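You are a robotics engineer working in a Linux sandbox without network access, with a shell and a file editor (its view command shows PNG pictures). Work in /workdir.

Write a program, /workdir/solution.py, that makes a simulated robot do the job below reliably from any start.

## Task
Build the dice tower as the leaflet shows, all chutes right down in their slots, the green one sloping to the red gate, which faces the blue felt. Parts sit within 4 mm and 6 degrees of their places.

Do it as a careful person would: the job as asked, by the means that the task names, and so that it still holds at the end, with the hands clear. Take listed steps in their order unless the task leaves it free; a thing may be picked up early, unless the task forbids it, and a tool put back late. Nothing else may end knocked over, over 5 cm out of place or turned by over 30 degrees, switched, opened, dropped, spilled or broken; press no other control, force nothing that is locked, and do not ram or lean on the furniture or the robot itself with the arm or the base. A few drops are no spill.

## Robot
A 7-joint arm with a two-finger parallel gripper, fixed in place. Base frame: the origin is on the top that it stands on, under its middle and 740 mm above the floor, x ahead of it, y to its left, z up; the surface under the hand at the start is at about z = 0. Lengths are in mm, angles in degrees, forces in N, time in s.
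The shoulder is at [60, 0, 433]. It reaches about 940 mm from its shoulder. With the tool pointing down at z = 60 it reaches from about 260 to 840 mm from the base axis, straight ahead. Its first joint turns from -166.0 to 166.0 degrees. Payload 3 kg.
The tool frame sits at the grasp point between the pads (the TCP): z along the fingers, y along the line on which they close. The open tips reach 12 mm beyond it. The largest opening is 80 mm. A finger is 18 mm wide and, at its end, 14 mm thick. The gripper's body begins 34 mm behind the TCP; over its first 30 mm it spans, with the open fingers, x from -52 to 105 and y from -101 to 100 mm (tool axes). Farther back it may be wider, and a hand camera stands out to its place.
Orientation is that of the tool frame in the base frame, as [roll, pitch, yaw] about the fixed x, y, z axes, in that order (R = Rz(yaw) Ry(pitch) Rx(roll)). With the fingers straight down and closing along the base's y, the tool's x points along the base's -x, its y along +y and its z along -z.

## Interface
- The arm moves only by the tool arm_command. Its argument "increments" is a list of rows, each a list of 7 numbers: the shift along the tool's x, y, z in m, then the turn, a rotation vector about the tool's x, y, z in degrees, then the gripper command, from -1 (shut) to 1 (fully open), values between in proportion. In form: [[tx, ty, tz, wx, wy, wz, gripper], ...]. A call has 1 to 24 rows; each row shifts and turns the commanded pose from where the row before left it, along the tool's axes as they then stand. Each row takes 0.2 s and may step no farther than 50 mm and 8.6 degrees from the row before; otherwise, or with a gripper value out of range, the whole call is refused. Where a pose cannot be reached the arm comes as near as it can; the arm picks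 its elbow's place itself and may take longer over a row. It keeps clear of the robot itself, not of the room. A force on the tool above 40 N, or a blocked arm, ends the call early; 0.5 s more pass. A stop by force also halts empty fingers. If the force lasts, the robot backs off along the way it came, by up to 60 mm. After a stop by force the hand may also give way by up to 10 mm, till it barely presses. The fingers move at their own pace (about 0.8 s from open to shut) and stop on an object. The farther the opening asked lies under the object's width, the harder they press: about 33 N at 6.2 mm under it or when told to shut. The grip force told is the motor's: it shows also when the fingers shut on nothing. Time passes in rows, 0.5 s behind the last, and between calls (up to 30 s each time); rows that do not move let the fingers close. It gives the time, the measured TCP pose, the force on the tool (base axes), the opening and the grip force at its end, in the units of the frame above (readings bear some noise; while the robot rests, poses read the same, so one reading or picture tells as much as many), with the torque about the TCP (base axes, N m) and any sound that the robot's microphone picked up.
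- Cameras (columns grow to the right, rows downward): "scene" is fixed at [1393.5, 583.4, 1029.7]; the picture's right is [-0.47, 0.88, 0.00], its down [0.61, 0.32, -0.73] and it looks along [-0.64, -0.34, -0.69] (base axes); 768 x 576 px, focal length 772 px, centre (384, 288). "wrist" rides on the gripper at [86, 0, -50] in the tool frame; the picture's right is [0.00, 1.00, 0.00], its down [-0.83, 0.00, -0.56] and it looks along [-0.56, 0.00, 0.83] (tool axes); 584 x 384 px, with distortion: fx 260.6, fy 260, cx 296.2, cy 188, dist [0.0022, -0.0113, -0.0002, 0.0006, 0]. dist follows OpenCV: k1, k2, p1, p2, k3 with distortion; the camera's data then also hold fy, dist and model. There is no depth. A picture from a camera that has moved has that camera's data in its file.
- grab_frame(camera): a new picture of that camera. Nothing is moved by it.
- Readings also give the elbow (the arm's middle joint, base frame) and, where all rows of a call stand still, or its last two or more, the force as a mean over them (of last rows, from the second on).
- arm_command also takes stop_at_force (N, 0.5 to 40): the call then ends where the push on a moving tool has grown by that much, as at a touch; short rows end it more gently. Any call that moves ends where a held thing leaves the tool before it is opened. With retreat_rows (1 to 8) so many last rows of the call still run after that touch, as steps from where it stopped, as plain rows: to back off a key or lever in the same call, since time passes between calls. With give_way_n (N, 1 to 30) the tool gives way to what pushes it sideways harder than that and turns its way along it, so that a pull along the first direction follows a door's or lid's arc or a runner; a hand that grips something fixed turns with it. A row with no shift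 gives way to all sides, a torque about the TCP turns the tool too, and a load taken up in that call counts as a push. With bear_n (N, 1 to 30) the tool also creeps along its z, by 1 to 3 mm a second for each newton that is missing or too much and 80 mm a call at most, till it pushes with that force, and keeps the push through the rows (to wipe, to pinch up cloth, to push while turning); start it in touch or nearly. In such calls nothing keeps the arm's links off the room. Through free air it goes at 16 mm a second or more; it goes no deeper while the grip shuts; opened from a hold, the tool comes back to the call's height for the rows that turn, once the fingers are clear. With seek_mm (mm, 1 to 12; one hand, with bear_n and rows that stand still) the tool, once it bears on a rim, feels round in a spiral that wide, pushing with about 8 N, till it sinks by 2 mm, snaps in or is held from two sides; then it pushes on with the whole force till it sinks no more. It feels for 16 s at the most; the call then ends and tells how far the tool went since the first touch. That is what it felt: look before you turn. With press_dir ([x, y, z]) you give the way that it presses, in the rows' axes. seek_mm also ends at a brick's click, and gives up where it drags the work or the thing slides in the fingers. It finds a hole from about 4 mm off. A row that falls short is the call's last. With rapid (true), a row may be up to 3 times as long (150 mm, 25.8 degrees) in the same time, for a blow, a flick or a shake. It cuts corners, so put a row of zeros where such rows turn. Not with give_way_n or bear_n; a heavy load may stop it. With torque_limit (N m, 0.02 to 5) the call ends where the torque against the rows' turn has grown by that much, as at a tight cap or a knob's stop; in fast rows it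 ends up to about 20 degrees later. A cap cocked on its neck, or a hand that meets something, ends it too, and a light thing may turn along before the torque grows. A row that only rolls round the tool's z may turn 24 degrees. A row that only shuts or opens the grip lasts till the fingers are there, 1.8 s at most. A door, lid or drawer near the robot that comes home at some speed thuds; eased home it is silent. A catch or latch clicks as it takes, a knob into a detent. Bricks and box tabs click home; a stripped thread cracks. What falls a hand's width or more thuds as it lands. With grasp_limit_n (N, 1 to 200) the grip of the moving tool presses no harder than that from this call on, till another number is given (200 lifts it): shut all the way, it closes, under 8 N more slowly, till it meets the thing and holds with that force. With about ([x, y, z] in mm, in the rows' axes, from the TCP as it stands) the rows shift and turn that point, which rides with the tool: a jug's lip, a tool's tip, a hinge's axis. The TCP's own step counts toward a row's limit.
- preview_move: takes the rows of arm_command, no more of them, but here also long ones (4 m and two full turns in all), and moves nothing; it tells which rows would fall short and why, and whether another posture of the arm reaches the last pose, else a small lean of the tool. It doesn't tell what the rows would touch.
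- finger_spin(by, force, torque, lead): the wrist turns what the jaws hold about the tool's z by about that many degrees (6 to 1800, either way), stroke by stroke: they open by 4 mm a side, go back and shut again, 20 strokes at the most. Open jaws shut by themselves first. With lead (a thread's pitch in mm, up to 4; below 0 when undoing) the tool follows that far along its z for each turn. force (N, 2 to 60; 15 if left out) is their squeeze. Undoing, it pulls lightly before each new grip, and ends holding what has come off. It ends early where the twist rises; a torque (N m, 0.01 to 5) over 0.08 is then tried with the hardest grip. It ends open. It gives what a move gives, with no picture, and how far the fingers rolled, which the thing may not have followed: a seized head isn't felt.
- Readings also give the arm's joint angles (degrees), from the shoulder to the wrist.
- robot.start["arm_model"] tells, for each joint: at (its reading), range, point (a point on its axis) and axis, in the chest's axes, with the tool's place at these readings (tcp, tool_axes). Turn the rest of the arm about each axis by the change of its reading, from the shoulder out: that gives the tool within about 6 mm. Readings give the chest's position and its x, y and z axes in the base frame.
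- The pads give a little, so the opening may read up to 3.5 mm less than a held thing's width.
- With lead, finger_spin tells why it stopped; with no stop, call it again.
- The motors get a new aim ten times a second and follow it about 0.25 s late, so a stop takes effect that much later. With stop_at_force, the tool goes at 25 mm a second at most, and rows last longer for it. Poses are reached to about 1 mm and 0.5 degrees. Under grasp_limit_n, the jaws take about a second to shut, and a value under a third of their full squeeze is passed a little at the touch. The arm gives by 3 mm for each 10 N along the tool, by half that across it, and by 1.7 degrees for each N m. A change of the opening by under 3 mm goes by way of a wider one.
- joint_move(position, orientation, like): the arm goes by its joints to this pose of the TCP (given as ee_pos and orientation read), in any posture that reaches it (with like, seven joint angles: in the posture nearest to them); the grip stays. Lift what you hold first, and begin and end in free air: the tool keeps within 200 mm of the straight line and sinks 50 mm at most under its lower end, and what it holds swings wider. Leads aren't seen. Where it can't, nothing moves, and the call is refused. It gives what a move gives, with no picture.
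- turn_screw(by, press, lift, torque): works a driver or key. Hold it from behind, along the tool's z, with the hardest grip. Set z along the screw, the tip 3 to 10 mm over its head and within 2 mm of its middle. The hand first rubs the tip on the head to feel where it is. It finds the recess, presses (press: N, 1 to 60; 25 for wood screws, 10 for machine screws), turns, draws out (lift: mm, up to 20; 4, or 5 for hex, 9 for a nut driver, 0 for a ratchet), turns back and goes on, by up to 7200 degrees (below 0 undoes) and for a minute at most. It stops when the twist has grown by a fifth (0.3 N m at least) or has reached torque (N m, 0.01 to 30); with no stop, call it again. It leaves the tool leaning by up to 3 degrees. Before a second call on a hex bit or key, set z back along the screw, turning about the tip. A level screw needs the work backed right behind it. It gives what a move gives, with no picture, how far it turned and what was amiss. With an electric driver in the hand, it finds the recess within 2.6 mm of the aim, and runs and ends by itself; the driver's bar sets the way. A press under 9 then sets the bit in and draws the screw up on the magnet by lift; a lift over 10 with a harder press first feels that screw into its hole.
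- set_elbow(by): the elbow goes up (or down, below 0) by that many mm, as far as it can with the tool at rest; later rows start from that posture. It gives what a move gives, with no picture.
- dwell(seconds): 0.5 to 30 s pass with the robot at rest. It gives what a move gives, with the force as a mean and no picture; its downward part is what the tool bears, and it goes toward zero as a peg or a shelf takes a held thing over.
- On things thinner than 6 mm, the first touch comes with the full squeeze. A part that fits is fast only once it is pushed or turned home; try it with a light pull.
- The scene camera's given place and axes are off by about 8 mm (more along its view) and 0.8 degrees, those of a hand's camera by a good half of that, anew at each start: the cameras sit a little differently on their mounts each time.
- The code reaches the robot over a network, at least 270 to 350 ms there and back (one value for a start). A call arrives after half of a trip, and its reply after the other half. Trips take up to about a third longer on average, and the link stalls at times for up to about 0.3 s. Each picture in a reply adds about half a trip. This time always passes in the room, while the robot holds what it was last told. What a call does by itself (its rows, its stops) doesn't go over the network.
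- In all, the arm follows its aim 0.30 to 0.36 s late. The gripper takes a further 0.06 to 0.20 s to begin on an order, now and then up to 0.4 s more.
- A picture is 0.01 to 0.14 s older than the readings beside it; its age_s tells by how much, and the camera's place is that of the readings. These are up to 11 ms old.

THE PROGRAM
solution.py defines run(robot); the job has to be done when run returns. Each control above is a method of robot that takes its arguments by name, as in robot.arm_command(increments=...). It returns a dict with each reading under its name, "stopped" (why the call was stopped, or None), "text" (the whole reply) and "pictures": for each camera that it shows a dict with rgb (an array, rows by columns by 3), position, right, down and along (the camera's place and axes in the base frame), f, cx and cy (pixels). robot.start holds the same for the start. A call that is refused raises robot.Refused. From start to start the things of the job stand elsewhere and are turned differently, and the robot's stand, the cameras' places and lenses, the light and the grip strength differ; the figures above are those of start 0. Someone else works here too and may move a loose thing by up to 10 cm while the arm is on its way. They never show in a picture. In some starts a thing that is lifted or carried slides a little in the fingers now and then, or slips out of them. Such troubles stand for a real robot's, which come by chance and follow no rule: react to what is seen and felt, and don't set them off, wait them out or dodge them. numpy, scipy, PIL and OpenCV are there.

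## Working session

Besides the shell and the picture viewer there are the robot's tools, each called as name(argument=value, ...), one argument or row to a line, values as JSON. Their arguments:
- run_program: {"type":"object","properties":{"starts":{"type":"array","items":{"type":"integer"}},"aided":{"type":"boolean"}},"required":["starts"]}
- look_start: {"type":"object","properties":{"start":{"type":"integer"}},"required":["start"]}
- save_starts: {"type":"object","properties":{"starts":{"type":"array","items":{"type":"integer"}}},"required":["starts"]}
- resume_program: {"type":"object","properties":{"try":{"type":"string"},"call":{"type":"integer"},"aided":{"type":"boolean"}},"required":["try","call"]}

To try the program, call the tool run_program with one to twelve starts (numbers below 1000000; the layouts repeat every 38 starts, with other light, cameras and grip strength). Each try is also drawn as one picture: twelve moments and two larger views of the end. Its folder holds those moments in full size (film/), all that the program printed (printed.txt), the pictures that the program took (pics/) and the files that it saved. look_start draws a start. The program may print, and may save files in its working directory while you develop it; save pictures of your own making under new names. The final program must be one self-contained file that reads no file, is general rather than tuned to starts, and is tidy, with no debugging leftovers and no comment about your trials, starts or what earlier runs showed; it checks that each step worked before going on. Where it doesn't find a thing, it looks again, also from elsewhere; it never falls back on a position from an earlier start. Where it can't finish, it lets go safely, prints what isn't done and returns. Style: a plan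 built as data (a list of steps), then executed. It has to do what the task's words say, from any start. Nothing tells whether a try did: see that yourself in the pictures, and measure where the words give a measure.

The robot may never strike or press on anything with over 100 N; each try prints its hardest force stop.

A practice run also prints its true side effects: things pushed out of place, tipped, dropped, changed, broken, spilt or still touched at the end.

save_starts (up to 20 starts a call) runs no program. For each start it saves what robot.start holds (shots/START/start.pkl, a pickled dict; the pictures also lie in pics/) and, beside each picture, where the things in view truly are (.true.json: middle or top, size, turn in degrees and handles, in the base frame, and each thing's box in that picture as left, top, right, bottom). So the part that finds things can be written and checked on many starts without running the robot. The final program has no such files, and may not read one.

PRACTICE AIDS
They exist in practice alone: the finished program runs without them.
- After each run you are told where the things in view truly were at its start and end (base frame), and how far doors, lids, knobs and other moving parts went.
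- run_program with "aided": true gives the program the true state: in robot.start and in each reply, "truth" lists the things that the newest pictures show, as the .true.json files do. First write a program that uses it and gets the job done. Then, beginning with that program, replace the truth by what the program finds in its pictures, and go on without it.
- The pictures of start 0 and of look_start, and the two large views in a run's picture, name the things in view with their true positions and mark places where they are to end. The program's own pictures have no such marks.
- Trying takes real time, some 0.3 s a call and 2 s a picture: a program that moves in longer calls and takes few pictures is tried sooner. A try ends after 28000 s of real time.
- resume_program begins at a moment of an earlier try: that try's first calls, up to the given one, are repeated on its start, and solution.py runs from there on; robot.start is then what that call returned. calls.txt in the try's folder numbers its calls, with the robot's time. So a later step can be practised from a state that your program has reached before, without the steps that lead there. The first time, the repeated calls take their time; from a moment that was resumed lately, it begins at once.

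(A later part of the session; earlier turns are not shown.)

```bash
cd /workdir && cat src/d_kit.py src/e_vision.py src/f_hand.py
```

```text
# ---------------------------------------------------------------------------------- the kit


class Shape:
    """A solid made of prisms: its faces, which hide things, and points along its edges."""

    def __init__(self, *prisms, step=3.0):
        self.faces, samples = [], []
        for rings, pose, low, high, drawn in prisms:
            rings = [np.array(ring, float) for ring in rings]
            axis = pose[:3, 2]

            def lift(ring, level):
                return apply(pose, np.c_[ring, np.full(len(ring), level)])

            self.faces += [([lift(r, low) for r in rings], -axis), ([lift(r, high) for r in rings], axis)]
            for index, ring in enumerate(rings):
                along = np.roll(ring, -1, 0) - ring
                area = (ring[:, 0] * along[:, 1] - ring[:, 1] * along[:, 0]).sum()
                sense = np.sign(area) * (1 if index == 0 else -1)
                out = unit(np.c_[along[:, 1], -along[:, 0], np.zeros(len(ring))]) @ pose[:3, :3].T * sense
                bottom, top = lift(ring, low), lift(ring, high)
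                for i in range(len(ring)):
                    j = (i + 1) % len(ring)
                    self.faces.append(([np.array([bottom[i], bottom[j], top[j], top[i]])], out[i]))
                    convex = np.cross(out[i], out[j]) @ axis * sense * np.linalg.det(pose[:3, :3]) > 0.5
                    for kind, a, b, other in (("low", bottom[i], bottom[j], -axis), ("high", top[i], top[j], axis),
                                              ("rib" if convex else "fold", bottom[j], top[j], out[j])):
                        length = np.linalg.norm(b - a)
                        if kind in drawn and length > 3:
                            count = max(2, round((length - 1.5) / step))
                            samples += [(a + unit(b - a) * (0.75 + (k + 0.5) * (length - 1.5) / count), unit(b - a),
                                         out[i], other) for k in range(count)]
        self.points, self.tangents, self.first_normal, self.second_normal = \
            np.array(samples, float).reshape(-1, 4, 3).transpose(1, 0, 2)
        corners = np.concatenate([rings[0] for rings, _ in self.faces])
        self.middle, self.half = (corners.max(0) + corners.min(0)) / 2, np.ptp(corners, axis=0) / 2

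    def hides(self, eye, points):
        """Which points the solid hides from an eye, all in the solid's frame."""
        rays = points - eye
        reach = np.linalg.norm(rays, axis=1)
        along = np.clip(((self.middle - eye) * rays).sum(1) / reach ** 2, 0, 1)
        near = np.flatnonzero(np.linalg.norm(eye + rays * along[:, None] - self.middle, axis=1)
                              < np.linalg.norm(self.half))
        hidden = np.zeros(len(points), bool)
        for rings, normal in self.faces if len(near) else ():
            height = (eye - rings[0][0]) @ normal
            if height <= 0:
                continue
            depth = (rings[0][0] - points[near]) @ normal
            behind = near[depth > 0.05]
            if not len(behind):
                continue
            hits = eye + rays[behind] * (height / (height + depth[depth > 0.05]))[:, None]
            u, v = np.delete(np.arange(3), np.abs(normal).argmax())
            a, b = np.concatenate(rings), np.concatenate([np.roll(r, -1, 0) for r in rings])
            hu, hv = hits[:, u, None], hits[:, v, None]
            spans = (a[:, v] > hv) != (b[:, v] > hv)
            slope = (b[:, u] - a[:, u]) / np.where(a[:, v] == b[:, v], 1, b[:, v] - a[:, v])
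            hidden[behind] |= (spans & (hu < a[:, u] + (hv - a[:, v]) * slope)).sum(1) % 2 == 1
        return hidden


def oblong(x0, x1, y0, y1):
    return [(x0, y0), (x1, y0), (x1, y1), (x0, y1)]


def slab(outline, low, high, *holes, drawn=("high",)):
    return [outline, *holes], np.eye(4), low, high, drawn


def inset(ring, depth):
    ring = np.array(ring, float)
    after = unit(np.roll(ring, -1, 0) - ring)
    before = np.roll(after, 1, 0)
    sense = np.sign((ring[:, 0] * np.roll(ring[:, 1], -1) - ring[:, 1] * np.roll(ring[:, 0], -1)).sum())
    return ring + depth * sense * (before + after)[:, ::-1] * [-1, 1] / (1 + (before * after).sum(1))[:, None]


def plate(outline, *holes):
    """An upright plate, x along its width and z up from its foot; rounded edges make it look a little smaller."""
    return [inset(outline, 0.45), *holes], rx(90), -2.35, 2.35, ("low", "high", "rib")


def tee(width, foot_width, foot, height):
    w, f = width / 2, foot_width / 2
    return [(-w, height), (-w, foot), (-f, foot), (-f, 0), (f, 0), (f, foot), (w, foot), (w, height)]


WALL_HEIGHT, TAB, SKIRT = 174.0, 20.0, 10.0
WALL_OFFSET = 30.8                         # from the tower's axis to the middle of each wall
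TOWER = shift(-55, 0, 8)                   # foot of the tower in the base's frame; x points to the felt
SLOT_WIDTH = 5.7
# The sloping slots of a side wall: x and z of the blind end, and the side that they open to.
SLOTS = {"low": (-0.6, 50.0, -1), "middle": (6.1, 101.9, 1), "top": (-6.1, 143.0, -1)}


def slot_frame(name):
    """The blind end of a slot in its wall's frame: z up the slot, x across the wall's thickness."""
    x, z, side = SLOTS[name]
    return shift(x, 0, z) @ ry(45 * side) @ rz(90)


def slot_outline(name):
    """Corners of a slot from its lower lip to the top of its lead-in."""
    x, z, side = SLOTS[name]
    half, run = SLOT_WIDTH / 2 * np.sqrt(0.5), 28 - side * x
    return [(28 * side, z + run - 2 * half), (x + side * half, z - half), (x - side * half, z + half),
            (22 * side, z + run - 6 + 2 * half), (28 * side, z + run + 2 * half + 2)]


def side_wall_outline():
    corners = tee(56, 40, TAB, WALL_HEIGHT)
    return (corners[:1] + slot_outline("top")[::-1] + slot_outline("low")[::-1] + corners[1:7]
            + slot_outline("middle") + corners[7:])


def base_shape():
    cx, w = TOWER[0, 3], 3.15
    slots = [oblong(cx - 20.5, cx + 20.5, s * WALL_OFFSET - w, s * WALL_OFFSET + w) for s in (-1, 1)]
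    slots += [oblong(cx + s * WALL_OFFSET - w, cx + s * WALL_OFFSET + w, -25.5, 25.5) for s in (-1, 1)]
    return Shape(slab(oblong(-104.7, 104.7, -49.7, 49.7), 0, 27.5, oblong(-10.2, 99.1, -44.1, 44.1), *slots), step=4)


def crown_shape():
    spans = ((-38.7, -27.6), (-12.8, 12.8), (27.6, 38.7))
    outline = oblong(-38.7, 38.7, -38.7, 38.7)
    merlons = [slab(oblong(*sx, *sy), 20, 29.8, drawn=("high", "rib"))
               for sx, sy in itertools.product(spans, spans) if not sx == sy == spans[1]]
    return Shape(slab(outline, SKIRT, 19.8, oblong(-27.6, 27.6, -27.6, 27.6), drawn=("rib",)),
                 slab(outline, 0, SKIRT, oblong(-34, 34, -34, 34), drawn=("rib",)), *merlons, step=4)


GATE = [(-17, 20.5), (17, 20.5)] + [(17 * np.cos(a), 46 + 17 * np.sin(a)) for a in np.linspace(0, np.pi, 9)]
SIDE_WALL = Shape(plate(side_wall_outline()))
RED_WALL = Shape(plate(tee(66, 50, TAB, WALL_HEIGHT), GATE))
BLUE_WALL = Shape(plate(tee(66, 50, TAB, WALL_HEIGHT)))
LONG_CHUTE = Shape(plate(tee(74, 55, 34, 68)), step=2)
SHORT_CHUTE = Shape(plate(tee(74, 55, 14, 41)), step=2)
BASE = base_shape()
CROWN = crown_shape()
TRAY_FLOOR = 8.4
TRAY_RIM = slab(oblong(-125, 125, -130, 130), 0, 12, oblong(-120, 120, -125, 125))
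CHUTE_TRAY = Shape(TRAY_RIM, slab(oblong(19, 91, -78, 88), 8, 18), slab(oblong(-87, -23, -78, 18), 8, 26), step=8)
WALL_TRAY = Shape(TRAY_RIM, slab(oblong(-92, -18, -78, 18), 8, 26), step=8)
BOARD = shift(0, -96, 0) @ rx(-27)          # the leaflet's sheet in the leaflet's frame
LEAFLET = Shape(([oblong(-210, 210, 0, 297)], BOARD @ rx(90), -3, 0, ("high",)), step=12)


# --------------------------------------------------------------------------------- pictures

MOUNT = shift(86.1, 0, -50.2) @ ry(-34.2) @ rz(90)      # the wrist camera's nominal place on the tool


def ramp(value, low, high):
    return np.clip((value - low) / (high - low), 0, 1)


def log_colour(rgb):
    """Log brightness, and log red and blue against green."""
    level = np.log(cv2.GaussianBlur(rgb, (0, 0), 0.7) + 6)
    return np.stack([level.mean(2), level[..., 0] - level[..., 1], level[..., 2] - level[..., 1]], 2)


def table_colour(rgb):
    colour = log_colour(rgb).reshape(-1, 3)
    warm = colour[:, 1] - colour[:, 2]
    bright = colour[:, 0] > np.percentile(colour[:, 0], 30)
    return np.median(colour[bright & (warm > 0.28) & (warm < 0.7)], 0)


class Picture:
    """A picture with its camera. `tool` is the tool's pose, for pictures from the wrist."""

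    def __init__(self, data, correction, q, opening, on_wrist, white=None):
        self.rgb = np.asarray(data["rgb"], np.float32)
        axes = Rotation.from_matrix(np.array([data["right"], data["down"], data["along"]]).T).as_matrix()
        self.given = frame(axes, data["position"])
        self.correction, self.q, self.opening = correction, q, opening
        self.tool = self.given @ inv(MOUNT) if on_wrist else None
        self.focal = np.array([data["f"], data.get("fy", data["f"])])
        self.centre = np.array([data["cx"], data["cy"]]) - 0.5
        self.lens = data.get("dist", np.zeros(5))
        self.white = table_colour(self.rgb) if white is None else white
        self.free = self.unobstructed()
        self.maps = None

    @property
    def pose(self):
        return self.given @ self.correction

    def project(self, points):
        local = (points - self.pose[:3, 3]) @ self.pose[:3, :3]
        x, y = (np.clip(local[..., i] / np.maximum(local[..., 2], 1), -2, 2) for i in (0, 1))
        k1, k2, p1, p2, k3 = self.lens
        r2 = x * x + y * y
        scale = 1 + r2 * (k1 + r2 * (k2 + r2 * k3))
        bent = np.stack([x * scale + 2 * p1 * x * y + p2 * (r2 + 2 * x * x),
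                         y * scale + p1 * (r2 + 2 * y * y) + 2 * p2 * x * y], -1)
        return np.where(local[..., 2:] > 1, bent * self.focal + self.centre, -99)

    def unobstructed(self):
        """1 where the picture shows the room, 0 on the robot and along the border."""
        free = np.zeros(self.rgb.shape[:2], np.uint8)
        free[3:-3, 3:-3] = 1
        if self.tool is not None:
            for side, sections in itertools.product((-1, 1), (((10, -1, 15), (-11, -1, 15)),
                                                               ((-9, 4, 16), (-27, 10, 28), (-45, 10, 28)))):
                corners = [(x, side * (self.opening / 2 + y), z) for z, *ys in sections for y in ys for x in (-11, 11)]
                hull = cv2.convexHull(self.project(apply(self.tool, corners)).round().astype(np.int32))
                cv2.fillConvexPoly(free, hull, 0)
            return free
        upper, fore, wrist, tool, elbow = chain(np.array([self.q]))
        column = (np.eye(3)[None], SHOULDER[None] * [1, 1, 0])
        for link, balls in ((upper, UPPER_BALLS), (elbow, ELBOW_BALLS), (fore, FORE_BALLS), (wrist, WRIST_BALLS),
                            (tool, np.r_[HAND_BALLS, finger_balls(self.opening)]),
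                            (column, np.array([[0, 0, z, 80.0] for z in range(150, 500, 70)]))):
            centres = place_balls(link, balls)[0]
            depths = np.maximum((centres - self.pose[:3, 3]) @ self.pose[:3, 2], 50)
            for at, radius in zip(self.project(centres), (balls[:, 3] + 18) * self.focal[0] / depths):
                cv2.circle(free, tuple(int(v) for v in at), int(radius), 0, -1)
        return free

    def index(self, pixels):
        height, width = self.free.shape
        return (np.clip(pixels[..., 1] + 0.5, 0, height - 1).astype(int),
                np.clip(pixels[..., 0] + 0.5, 0, width - 1).astype(int))

    def colours(self):
        """How well each pixel fits each name in COLOURS, judged against the table's wood."""
        if self.maps is None:
            light, red, blue = np.moveaxis(log_colour(self.rgb) - self.white + [0, 0.16, -0.25], 2, 0)
            neutral = 1 - ramp(np.abs(red - blue), 0.2, 0.32)
            maps = {"blue": ramp(blue - red, 0.3, 0.5), "green": ramp(np.minimum(-red, 0.1 - blue), 0.1, 0.25),
                    "yellow": ramp(-blue, 0.45, 0.65) * ramp(red, -0.1, 0.05) * (1 - ramp(red, 0.4, 0.55)),
                    "red": ramp(red + 0.4 * blue, 0.3, 0.5)}
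            neutral = neutral * (1 - maps["green"])
            maps["wood"] = ramp(red - blue, 0.16, 0.3) * (1 - maps["yellow"]) * (1 - maps["red"])
            maps["brown"] = maps["wood"] * ramp(red, 0.17, 0.24)
            maps["table"] = maps["wood"] - maps["brown"]
            around = cv2.blur(light, (25, 25))
            maps["grey"] = neutral * (1 - ramp(light, -0.25, 0.05))
            maps["white"] = neutral * ramp(light, -0.35, 0.05)
            maps["stone"] = neutral * np.maximum(ramp(light, -0.3, 0), ramp(light - around, 0.05, 0.25))
            maps["dark"] = ramp(cv2.blur(light, (11, 11)) - light, 0.02, 0.2)
            maps["ground"] = np.maximum(maps["wood"], maps["grey"] * ramp(blue - red, 0.02, 0.08))
            self.maps = np.stack([maps[name] for name in COLOURS]).astype(np.float32)
        return self.maps


# ------------------------------------------------------------- finding things by their colours

COLOURS = ("blue", "green", "yellow", "red", "wood", "brown", "table", "grey", "white", "stone", "dark", "ground")


def grid(xs, ys, zs):
    return np.array(list(itertools.product(*(np.atleast_1d(v) for v in (xs, ys, zs)))), float)


def border(x, y, z, count=5):
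    """Points round a rectangle of given half sizes."""
    share = np.linspace(-0.85, 0.85, count)
    return np.r_[grid(share * x, (-y, y), z), grid((-x, x), share * y, z)]


class Sign:
    """How a thing looks: groups of (colour, weight, points). A weight below 0 speaks against it there.

    The first point of the first group also serves to pick the places worth trying.
    """

    def __init__(self, *groups, turns=360):
        self.turns = turns
        self.key = COLOURS.index(groups[0][0]), groups[0][2][0]
        self.points = np.concatenate([points for _, _, points in groups])
        self.colours = np.concatenate([[COLOURS.index(name)] * len(points) for name, _, points in groups])
        self.weights = np.concatenate([[weight / len(points)] * len(points) for _, weight, points in groups])

    def match(self, places, pictures):
        """For places (x, y, z, yaw): how well the pictures agree, 0 to 1; what none shows counts for little."""
        out = []
        for part in np.array_split(places, 1 + len(places) // 2000):
            points = np.einsum("nij,kj->nki", spin(2, part[:, 3]), self.points) + part[:, None, :3]
            total, seen = 0.0, 0.0
            for picture in pictures:
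                at = picture.index(picture.project(points))
                value = picture.colours()[(self.colours, *at)]
                total = total + np.where(self.weights < 0, 1 - value, value) * picture.free[at]
                seen = seen + picture.free[at]
            agreement = np.where(seen > 0, total / np.maximum(seen, 1), np.where(self.weights < 0, 0.6, 0.3))
            out.append(agreement @ np.abs(self.weights) / np.abs(self.weights).sum())
< truncated lines 293-304 >
...0.5]
        cells = cells[::1 + len(cells) // 1500]
        yaws = np.arange(0, self.turns, 7.5)
        places = np.c_[np.repeat(cells, len(yaws), 0), np.tile(yaws, len(cells))]
        places[:, :3] -= spin(2, places[:, 3]) @ key
        if allowed is not None:
            places = places[allowed(places)]
        if not len(places):
            return None, 0.0
        rng = np.random.default_rng(0)
        for spread in (0.6, 0.35, 0.2, 0.1):
            best = places[np.argsort(-self.match(places, pictures))[:40]]
            places = np.repeat(best, 25, 0) + rng.normal(0, spread, (len(best) * 25, 4)) * [step, step, 0, 7.5]
            places[:, 2] = rng.choice(levels, len(places))
            places = np.r_[best, places]
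        quality = self.match(places, pictures)
        best = places[quality.argmax()]
        return shift(*best[:3]) @ rz(best[3]), quality.max()


def span(half, count):
    return np.linspace(-half, half, count)


def on_board(xs, heights):
    return apply(BOARD, grid(xs, 0, heights))


SIGNS = {
    "leaflet": Sign(("blue", 1, on_board((130, 102, 158), (68, 46, 90))),
                    ("white", 2, np.r_[on_board(span(200, 9), (6, 287)), on_board((-203, 203), span(130, 7) + 148)]),
                    ("white", 1, on_board(span(180, 6), span(110, 4) + 148)),
                    ("yellow", 0.3, on_board(55 + span(8, 2), 68 + span(10, 2))),
                    ("white", -2, np.r_[on_board(span(200, 7), 312), on_board((-224, 224), span(130, 6) + 148)]),
                    ("wood", 1, grid(span(200, 9), -108, 0))),
    "base": Sign(("blue", 3, grid((45, 1, 23, 67, 89), (0, -34, -17, 17, 34), 10)),
                 ("brown", 2, np.r_[border(42, 45, 28), grid(span(15, 2), span(15, 2), 28)] + TOWER[:3, 3] * X),
                 ("wood", 1, np.r_[grid(45 + span(50, 6), (-48, 48), 28), grid(103, span(40, 4), 28)]),
                 ("dark", 1, np.r_[grid(span(15, 4), (-31, 31), 27), grid((-31, 31), span(20, 4), 27)] - 55 * X),
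                 ("table", 1.5, border(116, 61, 14, 7))),
    "chute tray": Sign(("green", 1.5, grid((55, 27, 41, 69, 83), 75, (58, 48, 68))),
                       ("yellow", 2, grid(55 + span(30, 5), (5, -65), (30, 42))),
                       ("wood", 1, grid(55 + span(22, 3), (40, -30), 18)),
                       ("grey", 1.5, border(108, 113, 8)), ("wood", 1.5, border(136, 141, 4))),
    "wall tray": Sign(("red", 2, grid((-55, -81, -29), -65, (100, 80, 155, 175))),
                      ("blue", 1.5, grid(-55 + span(26, 4), 5, (100, 155, 165, 175))),
                      ("grey", 1.5, border(108, 113, 8)), ("wood", 1.5, border(136, 141, 4))),
    "crown": Sign(("stone", 3, np.r_[grid(33.5, 0, 27), border(33.5, 33.5, 27, 7), grid((-33, 33), (-33, 33), 29)]),
                  ("stone", -1.5, grid(span(13, 3), span(13, 3), 16)),
                  ("stone", -2, border(51, 51, 16)), ("ground", 1, border(58, 58, 8)), turns=90),
}


# ---------------------------------------------------------------- measuring things by their edges


class Thing:
    """A solid in the room. While it is held, its pose is given in the tool's frame."""

    def __init__(self, name, shape, pose=None, held=False):
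        self.name, self.shape, self.pose, self.held = name, shape, pose, held

    def seen_at(self, picture):
        if not self.held:
            return self.pose
        return (tool_pose(picture.q) if picture.tool is None else picture.tool) @ self.pose

    def box(self, margin=0.0):
        return self.pose @ shift(*self.shape.middle), self.shape.half + margin


Edges = namedtuple("Edges", "offsets strengths by_thing by_camera pixels normals")


def find_edges(picture, thing, others, pivot, reach):
    """Looks across a thing's visible edges for steps in colour, up to `reach` pixels to either side."""
    shape, pose, camera = thing.shape, thing.seen_at(picture), picture.pose
    eye = apply(inv(pose), camera[:3, 3])
    sight = unit(eye - shape.points)
    facing = np.stack([(sight * shape.first_normal).sum(1), (sight * shape.second_normal).sum(1)])
    points = apply(pose, shape.points)
    pixels = picture.project(points)
    tangents = picture.project(points + shape.tangents @ pose[:3, :3].T * 0.5) - pixels
    scale = picture.focal[0] / np.linalg.norm(eye - shape.points, axis=1)
    sliver = (facing.min(0) > 0) & (facing.min(0) * 5 * scale < 2)
    keep = np.flatnonzero((facing.max(0) > 0) & ~sliver & (picture.free[picture.index(pixels)] > 0)
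                          & (np.linalg.norm(tangents, axis=1) > 0.12 * scale))
    for other in [thing] + [o for o in others if o is not thing and o.pose is not None]:
        to_other = inv(other.seen_at(picture))
        keep = keep[~other.shape.hides(apply(to_other, camera[:3, 3]), apply(to_other, points[keep]))]
    if not len(keep):
        return None
    points, pixels, tangents = points[keep], pixels[keep], unit(tangents[keep])
    normals = np.c_[-tangents[:, 1], tangents[:, 0]]

    across = np.arange(-reach - 1, reach + 1.01, 0.5)
    at = (pixels[:, None, None] + across[:, None, None] * normals[:, None, None]
          + np.array([-1.2, 0, 1.2])[:, None] * tangents[:, None, None]).astype(np.float32)
    flat = at.reshape(len(keep), -1, 2)
    profile = cv2.remap(picture.rgb, flat[..., 0], flat[..., 1], cv2.INTER_CUBIC, borderMode=cv2.BORDER_REPLICATE)
    profile = profile.reshape(len(keep), len(across), 3, 3).mean(2)
    step = np.linalg.norm(profile[:, 2:] - profile[:, :-2], axis=2)
    before, here, after = step[:, :-2], step[:, 1:-1], step[:, 2:]
    offsets = across[2:-2] + 0.25 * (before - after) / np.minimum(before - 2 * here + after, -1e-6)
    contrast = here / (profile[:, 2:-2].mean(2) + 40)
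    strengths = contrast ** 2 / (contrast ** 2 + 0.07 ** 2) * ((here >= before) & (here > after))
    strengths *= picture.free[picture.index(at[:, 2:-2, 1])]
    order = np.argsort(-strengths, axis=1)[:, :int(2 + reach / 2)]
    offsets, strengths = np.take_along_axis(offsets, order, 1), np.take_along_axis(strengths, order, 1)

    local = apply(inv(camera), points)
    slope = np.c_[normals * picture.focal, -(normals * picture.focal * local[:, :2]).sum(1) / local[:, 2]] / local[:, 2:]
    own = slope @ camera[:3, :3].T @ pose[:3, :3]
    return Edges(np.where(strengths > 0, offsets, 99), strengths,
                 np.c_[own, np.radians(np.cross(shape.points[keep] - pivot, own))],
                 -np.c_[slope, np.radians(np.cross(local, slope))], pixels, normals)


def gather(pictures, thing, others, pivot, reach):
    found = [e for e in (find_edges(p, thing, others, pivot, reach) for p in pictures) if e is not None]
    return Edges(*map(np.concatenate, zip(*found))) if found else None


def agreement(edges, moves, width):
    """How well the steps found agree with edges moved by so many pixels (rows: proposals)."""
    table = np.arange(-64, 64.01, 0.25)
    value = (edges.strengths[:, None] * np.exp(-0.5 * ((table[:, None] - edges.offsets[:, None]) / width) ** 2)).max(2)
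    column = np.clip((moves + 64.125) * 4, 0, len(table) - 1).astype(int)
    return value[np.arange(len(value)), column].mean(1)


def search(edges, doubt):
    """The change of pose, within the doubt about it, that lays most edges on steps."""
    rng = np.random.default_rng(0)
    pick = rng.permutation(len(edges.offsets))[:500]
    edges = Edges(*(field[pick] for field in edges))
    tries = np.r_[np.zeros((1, 6)), rng.normal(0, 1.2, (5000, 6))]
    size = np.sqrt(np.mean((edges.by_thing * doubt) ** 2, 0)) + 1e-6
    for width in (2.2, 1.5, 1.0, 0.7, 0.6):
        value = agreement(edges, tries * doubt @ edges.by_thing.T, width) - 0.002 * (tries ** 2).sum(1)
        best = tries[np.argsort(-value)[:40]]
        tries = np.r_[best, np.repeat(best, 50, 0) + rng.normal(0, 1, (2000, 6)) * np.minimum(0.5, 0.5 * width / size)]
    return best[0] * doubt


def nearest_steps(edges, moves, width):
    """For each edge point: the miss to its likeliest step, and the weight that it deserves."""
    miss = edges.offsets - moves[:, None]
    weight = edges.strengths / (1 + (miss / width) ** 2) ** 2
    best = weight.argmax(1)[:, None]
    return np.take_along_axis(miss, best, 1)[:, 0], np.take_along_axis(weight, best, 1)[:, 0]


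Fit = namedtuple("Fit", "quality count moved spread")


def fit(pictures, thing, others, doubt, pivot=(0, 0, 0)):
    """Moves a thing to where its edges are seen; `doubt` is how far off it may be along and round its axes."""
    doubt, pivot = np.array(doubt, float) + 1e-4, np.array(pivot, float)
    start, total = thing.pose @ shift(*pivot), np.zeros(6)
    edges = gather(pictures, thing, others, pivot, 2)
    if edges is None:
        return Fit(0.0, 0, total, doubt)
    reach = np.percentile(np.linalg.norm(edges.by_thing * doubt, axis=1), 90) * 2.5
    for rounds in ((min(reach, 40), 6) if reach > 12 else (reach,) if reach > 1.5 else ()):
        edges = gather(pictures, thing, others, pivot, int(rounds + 2))
        if edges is not None:
            total += search(edges, doubt * min(1, rounds / reach))
            thing.pose = start @ twist(total) @ shift(*-pivot)
    for width in (1.2, 0.8):
        edges = gather(pictures, thing, others, pivot, 4)
        if edges is None:
            return Fit(0.0, 0, total, doubt)
        change = np.zeros(6)
        for _ in range(8):
            miss, weight = nearest_steps(edges, edges.by_thing @ change, width)
            information = edges.by_thing.T * weight @ edges.by_thing + np.diag(doubt ** -2)
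            change += np.linalg.solve(information, edges.by_thing.T @ (weight * miss) - (total + change) / doubt ** 2)
        total += change
        thing.pose = start @ twist(total) @ shift(*-pivot)
    quality = agreement(edges, (edges.by_thing @ change)[None], 0.8)[0]
    return Fit(quality, len(miss), total, np.sqrt(np.diag(np.linalg.inv(information))))


def calibrate(pictures, thing, correction):
    """Finds the camera's true place on its mount, together with a thing that stands on the table."""
    doubt = np.array([6, 6, 9, 0.6, 0.6, 0.6, 30, 30, 0.02, 0.005, 0.005, 10])
    rough = []
    for picture in pictures:
        single = Thing(thing.name, thing.shape, thing.pose)
        fit([picture], single, [], (7, 7, 7, 0.4, 0.4, 2))
        rough.append(inv(picture.pose) @ single.pose)

    def mismatch(x):
        place = thing.pose @ twist(x[6:])
        return np.r_[np.concatenate([untwist(inv(place) @ p.given @ twist(x[:6]) @ seen) * [1, 1, 1, 2, 2, 2]
                                     for p, seen in zip(pictures, rough)]), 0.5 * x / doubt]

    x = least_squares(mismatch, np.zeros(12), loss="soft_l1").x
    correction[:] = twist(x[:6])
    thing.pose = thing.pose @ shift(x[6], x[7]) @ rz(x[11])
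    for width in (2.0, 1.2, 0.8, 0.8):
        edges = gather(pictures, thing, [], np.zeros(3), 5)
        slopes = np.c_[edges.by_camera, edges.by_thing]
        known, change = np.r_[untwist(correction), np.zeros(6)], np.zeros(12)
        for _ in range(8):
            miss, weight = nearest_steps(edges, slopes @ change, width)
            change += np.linalg.solve(slopes.T * weight @ slopes + np.diag(doubt ** -2),
                                      slopes.T @ (weight * miss) - (known + change) / doubt ** 2)
        correction[:] = correction @ twist(change[:6])
        thing.pose = thing.pose @ shift(*change[6:8]) @ rz(change[11])
    return [fit([p], Thing(thing.name, thing.shape, thing.pose), [], np.zeros(6)).quality for p in pictures]


# --------------------------------------------------------------------------- robot controls


class Trouble(Exception):
    """A step did not work out."""


class Hand:
    """The robot's controls in terms of tool poses; keeps the commanded pose and the last readings."""

    def __init__(self, robot):
        self.robot = robot
        self.jaws = 1.0
        self.note(robot.start)
        self.aim = self.pose

    def note(self, reply):
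        self.pose = frame(Rotation.from_euler("xyz", reply["orientation"], degrees=True).as_matrix(), reply["ee_pos"])
        self.q = np.array(reply["joint angles"], float)
        self.opening = reply["grip_width"]
        self.stopped = reply.get("stopped")
        if self.stopped:
            self.aim = self.pose
        return self.stopped

    def follow(self, poses, **options):
        for first in range(0, len(poses), 24):
            batch = [self.aim] + poses[first:first + 24]
            steps = [untwist(inv(a) @ b) for a, b in zip(batch, batch[1:])]
            rows = [[*(step[:3] / 1000).tolist(), *step[3:].tolist(), self.jaws] for step in steps]
            self.aim = batch[-1]
            if self.note(self.robot.arm_command(increments=rows, **options)):
                if "row's line" in self.stopped:
                    self.aim = min(subdivide(batch, 0.2, 1)[::-1], key=lambda pose: gap(pose, self.pose)[0])
                break
        return self.stopped

    def move(self, *path, mm=20.0, degrees=6.0):
        """Follows straight lines through poses in free air, and comes to rest."""
        if self.follow(subdivide([self.aim, *path], mm, degrees) + [path[-1]]):
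            raise Trouble(f"the arm was stopped ({self.stopped})")
        if gap(self.pose, self.aim)[0] > 6:
            self.aim = self.pose
            raise Trouble("the arm fell short")

    def feel(self, *path, force, mm=1.2):
        """Follows straight lines slowly till the tool touches something; tells whether it did."""
        stopped = self.follow(subdivide([self.aim, *path], mm, 1.5) + [path[-1]], stop_at_force=force)
        if stopped and "force" not in stopped:
            raise Trouble(f"the arm was stopped ({stopped})")
        return bool(stopped)

    def settle(self, within=0.5):
        """Takes out what the joints' friction leaves of the tool's error."""
        goal = self.aim
        for _ in range(2):
            error = (goal - self.pose)[:3, 3]
            if np.linalg.norm(error) > within:
                self.move(shift(*0.8 * error) @ self.aim)

    def rest(self, seconds=0.5):
        self.note(self.robot.dwell(seconds=seconds))

    def set_jaws(self, opening):
        self.jaws = float(np.clip(opening / 40 - 1, -1, 1))
        self.follow([self.aim] * 4)

    def hop(self, q):
        """Goes straight by the joints to a posture."""
        for leg in short_legs(self.q, q):
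            pose = tool_pose(leg)
            angles = Rotation.from_matrix(pose[:3, :3]).as_euler("xyz", degrees=True)
            try:
                reply = self.robot.joint_move(position=pose[:3, 3].tolist(), orientation=angles.tolist(),
                                              like=leg.tolist())
            except self.robot.Refused as refusal:
                raise Trouble(f"the arm found no way ({refusal})")
            self.aim = pose
            if self.note(reply):
                raise Trouble(f"the arm was stopped ({self.stopped})")
```

```bash
cd /workdir && cat src/g_room.py; sed -n 135,160p src/e_vision.py
```

```text
# ------------------------------------------------------------------- knowing the work place

SHAPES = {"base": BASE, "leaflet": LEAFLET, "chute tray": CHUTE_TRAY, "wall tray": WALL_TRAY, "crown": CROWN,
          "first side wall": SIDE_WALL, "second side wall": SIDE_WALL, "green chute": LONG_CHUTE,
          "first yellow chute": SHORT_CHUTE, "second yellow chute": SHORT_CHUTE,
          "red wall": RED_WALL, "blue wall": BLUE_WALL}
# The tray that a plate comes on, and its slot in that tray's rack.
RACKS = {"first side wall": ("chute tray", -55, -65), "second side wall": ("chute tray", -55, 5),
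         "green chute": ("chute tray", 55, 75), "first yellow chute": ("chute tray", 55, 5),
         "second yellow chute": ("chute tray", 55, -65),
         "red wall": ("wall tray", -55, -65), "blue wall": ("wall tray", -55, 5)}
TRAYS = ("chute tray", "wall tray")
DOWN = ry(180)


def up(mm):
    return shift(0, 0, mm)


def viewpoint(target, azimuth, elevation, distance):
    """The tool pose from which the wrist camera looks at a point."""
    return shift(*target) @ rz(azimuth) @ ry(90 + elevation) @ rz(90) @ up(-distance) @ inv(MOUNT)


def outward(point, *turns):
    """Compass directions, counted from the one that leads from the shoulder to a point."""
    return [heading(point - SHOULDER) + turn for turn in turns]


def covering_balls(shape, pose):
    radius = max(10.0, shape.half.min())
    axes = [middle + span(max(half - radius / 2, 0), int(np.ceil(half / radius)))
            if half > radius else middle for middle, half in zip(shape.middle, shape.half)]
    centres = apply(pose, grid(*axes))
    return np.c_[centres, np.full(len(centres), radius)]


class Room:
    """Keeps track of where the things are, looks at them, and moves the arm between them."""

    def __init__(self, robot):
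        self.hand = Hand(robot)
        self.things = {name: Thing(name, shape) for name, shape in SHAPES.items()}
        self.correction = {"wrist": np.eye(4), "scene": np.eye(4)}
        self.white = {}
        self.margin = 25.0
        self.racked = set(RACKS)
        self.built = []

    # ---- what is where

    @property
    def tower(self):
        return self.things["base"].pose @ TOWER

    def known(self, without=()):
        return [thing for thing in self.things.values() if thing.pose is not None and thing.name not in without]

    def boxes(self, without=()):
        out = []
        for thing in self.known(without):
            if thing.shape is LEAFLET:
                out.append((thing.pose @ BOARD @ shift(0, 60, 148), np.array([210, 60, 150]) + self.margin + 3))
            elif thing.name in TRAYS:
                out.append((thing.pose @ up(6), np.array([125, 130, 6]) + self.margin))
                out.append((thing.pose @ shift(-55, -30, 13), np.array([37, 48, 13]) + self.margin))
            elif not thing.held:
                out.append(thing.box(self.margin))
        return out

    def load(self):
        held = [covering_balls(thing.shape, thing.pose) for thing in self.known() if thing.held]
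        return np.concatenate([finger_balls(self.hand.opening)] + held)

    def set_pose(self, name, pose):
        """Notes a thing's new place, and that of all that stands in it."""
        thing = self.things[name]
        for part, (tray, x, y) in RACKS.items():
            if tray == name and part in self.racked:
                self.things[part].pose = pose @ shift(x, y, TRAY_FLOOR)
        if name == "base":
            for part in self.built:
                self.things[part].pose = pose @ inv(thing.pose) @ self.things[part].pose
        thing.pose = pose

    def ground(self, point):
        """The height of the table, or of the floor of a tray, under a point."""
        on_tray = any((np.abs(apply(inv(self.things[tray].pose), point)[:2]) < (120, 125)).all() for tray in TRAYS)
        return TRAY_FLOOR if on_tray else 0.0

    # ---- moving and looking

    def go(self, q, boxes=None):
        boxes = self.boxes() if boxes is None else boxes
        for margin in (35.0, 20.0, 10.0):
            way = route(self.hand.q, q, boxes, self.load(), margin)
            if way:
                for posture in way:
                    self.hand.hop(posture)
                self.hand.rest()
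                return
        raise Trouble("no free way for the arm")

    def picture(self, camera="wrist", data=None):
        data = data or self.hand.robot.grab_frame(camera=camera)["pictures"][camera]
        return Picture(data, self.correction[camera], self.hand.q, self.hand.opening, camera == "wrist",
                       self.white.get(camera))

    def look(self, target, azimuths, elevations, distances, thing=None):
        """Takes a wrist picture of a point from the handiest of the given views; earlier ones are preferred."""
        boxes, load, best, posture = self.boxes(), self.load(), -np.inf, None
        views = [(0.01 * i + 0.06 * j + 0.12 * k, viewpoint(target, azimuth, elevation, distance))
                 for (i, azimuth), (j, elevation), (k, distance)
                 in itertools.product(enumerate(azimuths), enumerate(elevations), enumerate(distances))]
        for cost, pose in sorted(views, key=lambda view: view[0]):
            if worth(1.0) - cost < best:
                break
            value, _, q = best_posture([[pose]], boxes, self.hand.q, load, step=7.0)
            if thing is not None and value - cost > best:
                cost += 1.5 * self.hidden_share(thing, (pose @ MOUNT)[:3, 3])
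            if value - cost > best:
                best, posture = value - cost, q
        if posture is None:
            raise Trouble("no place to look from")
        self.go(posture)
        return self.picture()

    def hidden_share(self, thing, eye):
        points = apply(thing.pose, thing.shape.points[::7])
        hidden = np.zeros(len(points), bool)
        for other in self.known([thing.name]):
            if not other.held:
                hidden |= other.shape.hides(apply(inv(other.pose), eye), apply(inv(other.pose), points))
        return hidden.mean()

    def measure(self, name, pictures, doubt, enough, pivot=(0, 0, 0)):
        """Refines a thing's place by its edges, if they are found well enough; tells whether they were."""
        thing = self.things[name]
        found = Thing(name, thing.shape, thing.pose, thing.held)
        result = fit(pictures, found, self.known([name]), doubt, pivot)
        if result.quality >= enough:
            self.set_pose(name, found.pose)
        return result.quality >= enough

    # ---- finding the kit

    def mask_leaflet(self, pictures):
        """Keeps the leaflet's drawings from being taken for the parts that they show."""
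        pose = self.things["leaflet"].pose
        for picture in pictures if pose is not None else ():
            corners = apply(pose, on_board(span(210, 9), span(148, 7) + 148))
            ahead = (corners - picture.pose[:3, 3]) @ picture.pose[:3, 2] > 30
            if ahead.sum() > 2:
                cv2.fillConvexPoly(picture.free, cv2.convexHull(picture.project(corners[ahead]).astype(np.int32)), 0)

    def survey(self):
        """Finds the large things in the scene camera's pictures, with the arm out of their way."""
        hand, start = self.hand, self.hand.robot.start["pictures"]["scene"]
        pictures = [self.picture("scene", start)]
        self.white["scene"] = pictures[0].white
        eye, along = pictures[0].pose[:3, 3], pictures[0].pose[:3, 2]
        middle = eye - along * eye[2] / along[2]
        hand.move(up(max(0, 440 - hand.aim[2, 3])) @ hand.aim)
        anything = [(up(140), np.array([3000.0, 3000, 140]))]
        area = middle + grid(span(480, 17), span(480, 17), (0, 160))
        parked = []
        for azimuth in outward(middle, 0, 35, -35, 70, -70):
            q = best_posture([[shift(*SHOULDER[:2]) @ rz(azimuth) @ shift(300, 0, 640) @ DOWN]], anything, hand.q)[2]
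            if q is not None:
                view = Picture(start, np.eye(4), q, 80, False, self.white["scene"])
                parked.append((view.free[view.index(view.project(area))].mean(), q))
        wanted = {"leaflet": 0.7, "base": 0.75, "chute tray": 0.75, "wall tray": 0.75}
        for _, q in sorted(parked, key=lambda option: -option[0]):
            self.go(q, anything)
            pictures.append(self.picture("scene"))
            for name, enough in list(wanted.items()):
                pose, quality = SIGNS[name].spot(pictures, middle, 700)
                trace("spot", name, quality)
                if quality > enough:
                    self.set_pose(name, pose)
                    del wanted[name]
                self.mask_leaflet(pictures)
            if not wanted:
                return
        raise Trouble("cannot find the " + " and the ".join(wanted))

    def overview(self, point, turns=(0, 45, -45, 90, -90)):
        picture = self.look(point, outward(point, *turns), (75, 62, 50), (400, 470, 340))
        self.white.setdefault("wrist", picture.white)
        return picture

    def locate(self, name):
        """Finds a thing near its last known place from above, and measures it roughly."""
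        thing = self.things[name]
        centre = apply(thing.pose, thing.shape.middle)
        pictures = []
        for turns in ((0, 45, -45, 90, -90), (70, 110, 140), (-70, -110, -140)):
            pictures.append(self.overview(centre, turns))
            if name != "leaflet":
                self.mask_leaflet(pictures[-1:])
            pose, quality = SIGNS[name].spot(pictures, centre, 200, step=7.0)
            trace("spot", name, quality)
            if quality > 0.7:
                found = Thing(name, thing.shape, pose)
                fit(pictures, found, [], (5, 5, 0, 0, 0, 2.5))
                self.set_pose(name, found.pose)
                return pictures
        raise Trouble(f"cannot find the {name}")

    def spot_crown(self, pictures, around, radius):
        self.mask_leaflet(pictures)
        pose, quality = SIGNS["crown"].spot(pictures, around, radius, (TRAY_FLOOR, 0), step=7.0)
        trace("spot crown", quality)
        if quality < 0.8:
            return False
        pose, _ = SIGNS["crown"].spot(pictures, pose[:3, 3], 50, (self.ground(pose[:3, 3]),), step=4.0)
        self.things["crown"].pose = pose
        return self.measure("crown", pictures, (3, 3, 0, 0, 0, 3), 0.3)

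    def calibrate_camera(self):
        """Measures the wrist camera's mount on the base, then finds all things again with that camera."""
        base = self.things["base"]
        rough = base.pose
        overviews = self.locate("base")
        target = apply(base.pose, (-25, 0, 28))
        pictures = [self.look(target, outward(target, *turns), elevations, (165, 200, 240))
                    for turns, elevations in (((0, 20, -20), (85, 75)), ((80, 100, 60), (60, 70)),
                                              ((-80, -100, -60), (60, 70)), ((0, 25, -25), (42, 50)))]
        quality = calibrate(pictures, base, self.correction["wrist"])
        trace("calibrate", quality, untwist(self.correction["wrist"]))
        if min(quality) < 0.35:
            raise Trouble("the pictures of the base do not agree")
        offset = shift(*(base.pose - rough)[:3, 3])
        for name in ("leaflet", *TRAYS):
            self.set_pose(name, offset @ self.things[name].pose)
        self.margin = 12.0
        for name in ("leaflet", "wall tray", "chute tray"):
            overviews += self.locate(name)
        self.spot_crown(overviews, self.things["wall tray"].pose[:3, 3], 420)
        self.margin = 2.0


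            total, seen = 0.0, 0.0
            for picture in pictures:
                at = picture.index(picture.project(points))
                value = picture.colours()[(self.colours, *at)]
                total = total + np.where(self.weights < 0, 1 - value, value) * picture.free[at]
                seen = seen + picture.free[at]
            agreement = np.where(seen > 0, total / np.maximum(seen, 1), np.where(self.weights < 0, 0.6, 0.3))
            out.append(agreement @ np.abs(self.weights) / np.abs(self.weights).sum())
        return np.concatenate(out)

    def spot(self, pictures, around, radius, levels=(0.0,), step=10.0, allowed=None):
        """The pose within a radius of a place that fits the pictures best, and how well."""
        colour, key = self.key
        span = np.arange(-radius, radius + 1, step)
        cells = grid(around[0] + span, around[1] + span, levels[0] + key[2])
        strength = 0
        for picture in pictures:
            at = picture.index(picture.project(cells))
            strength = np.maximum(strength, cv2.dilate(picture.colours()[colour], np.ones((5, 5)))[at] * picture.free[at])
        cells = cells[strength > 0.5]
        cells = cells[::1 + len(cells) // 1500]
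        yaws = np.arange(0, self.turns, 7.5)
        places = np.c_[np.repeat(cells, len(yaws), 0), np.tile(yaws, len(cells))]
        places[:, :3] -= spin(2, places[:, 3]) @ key
        if allowed is not None:
            places = places[allowed(places)]
```

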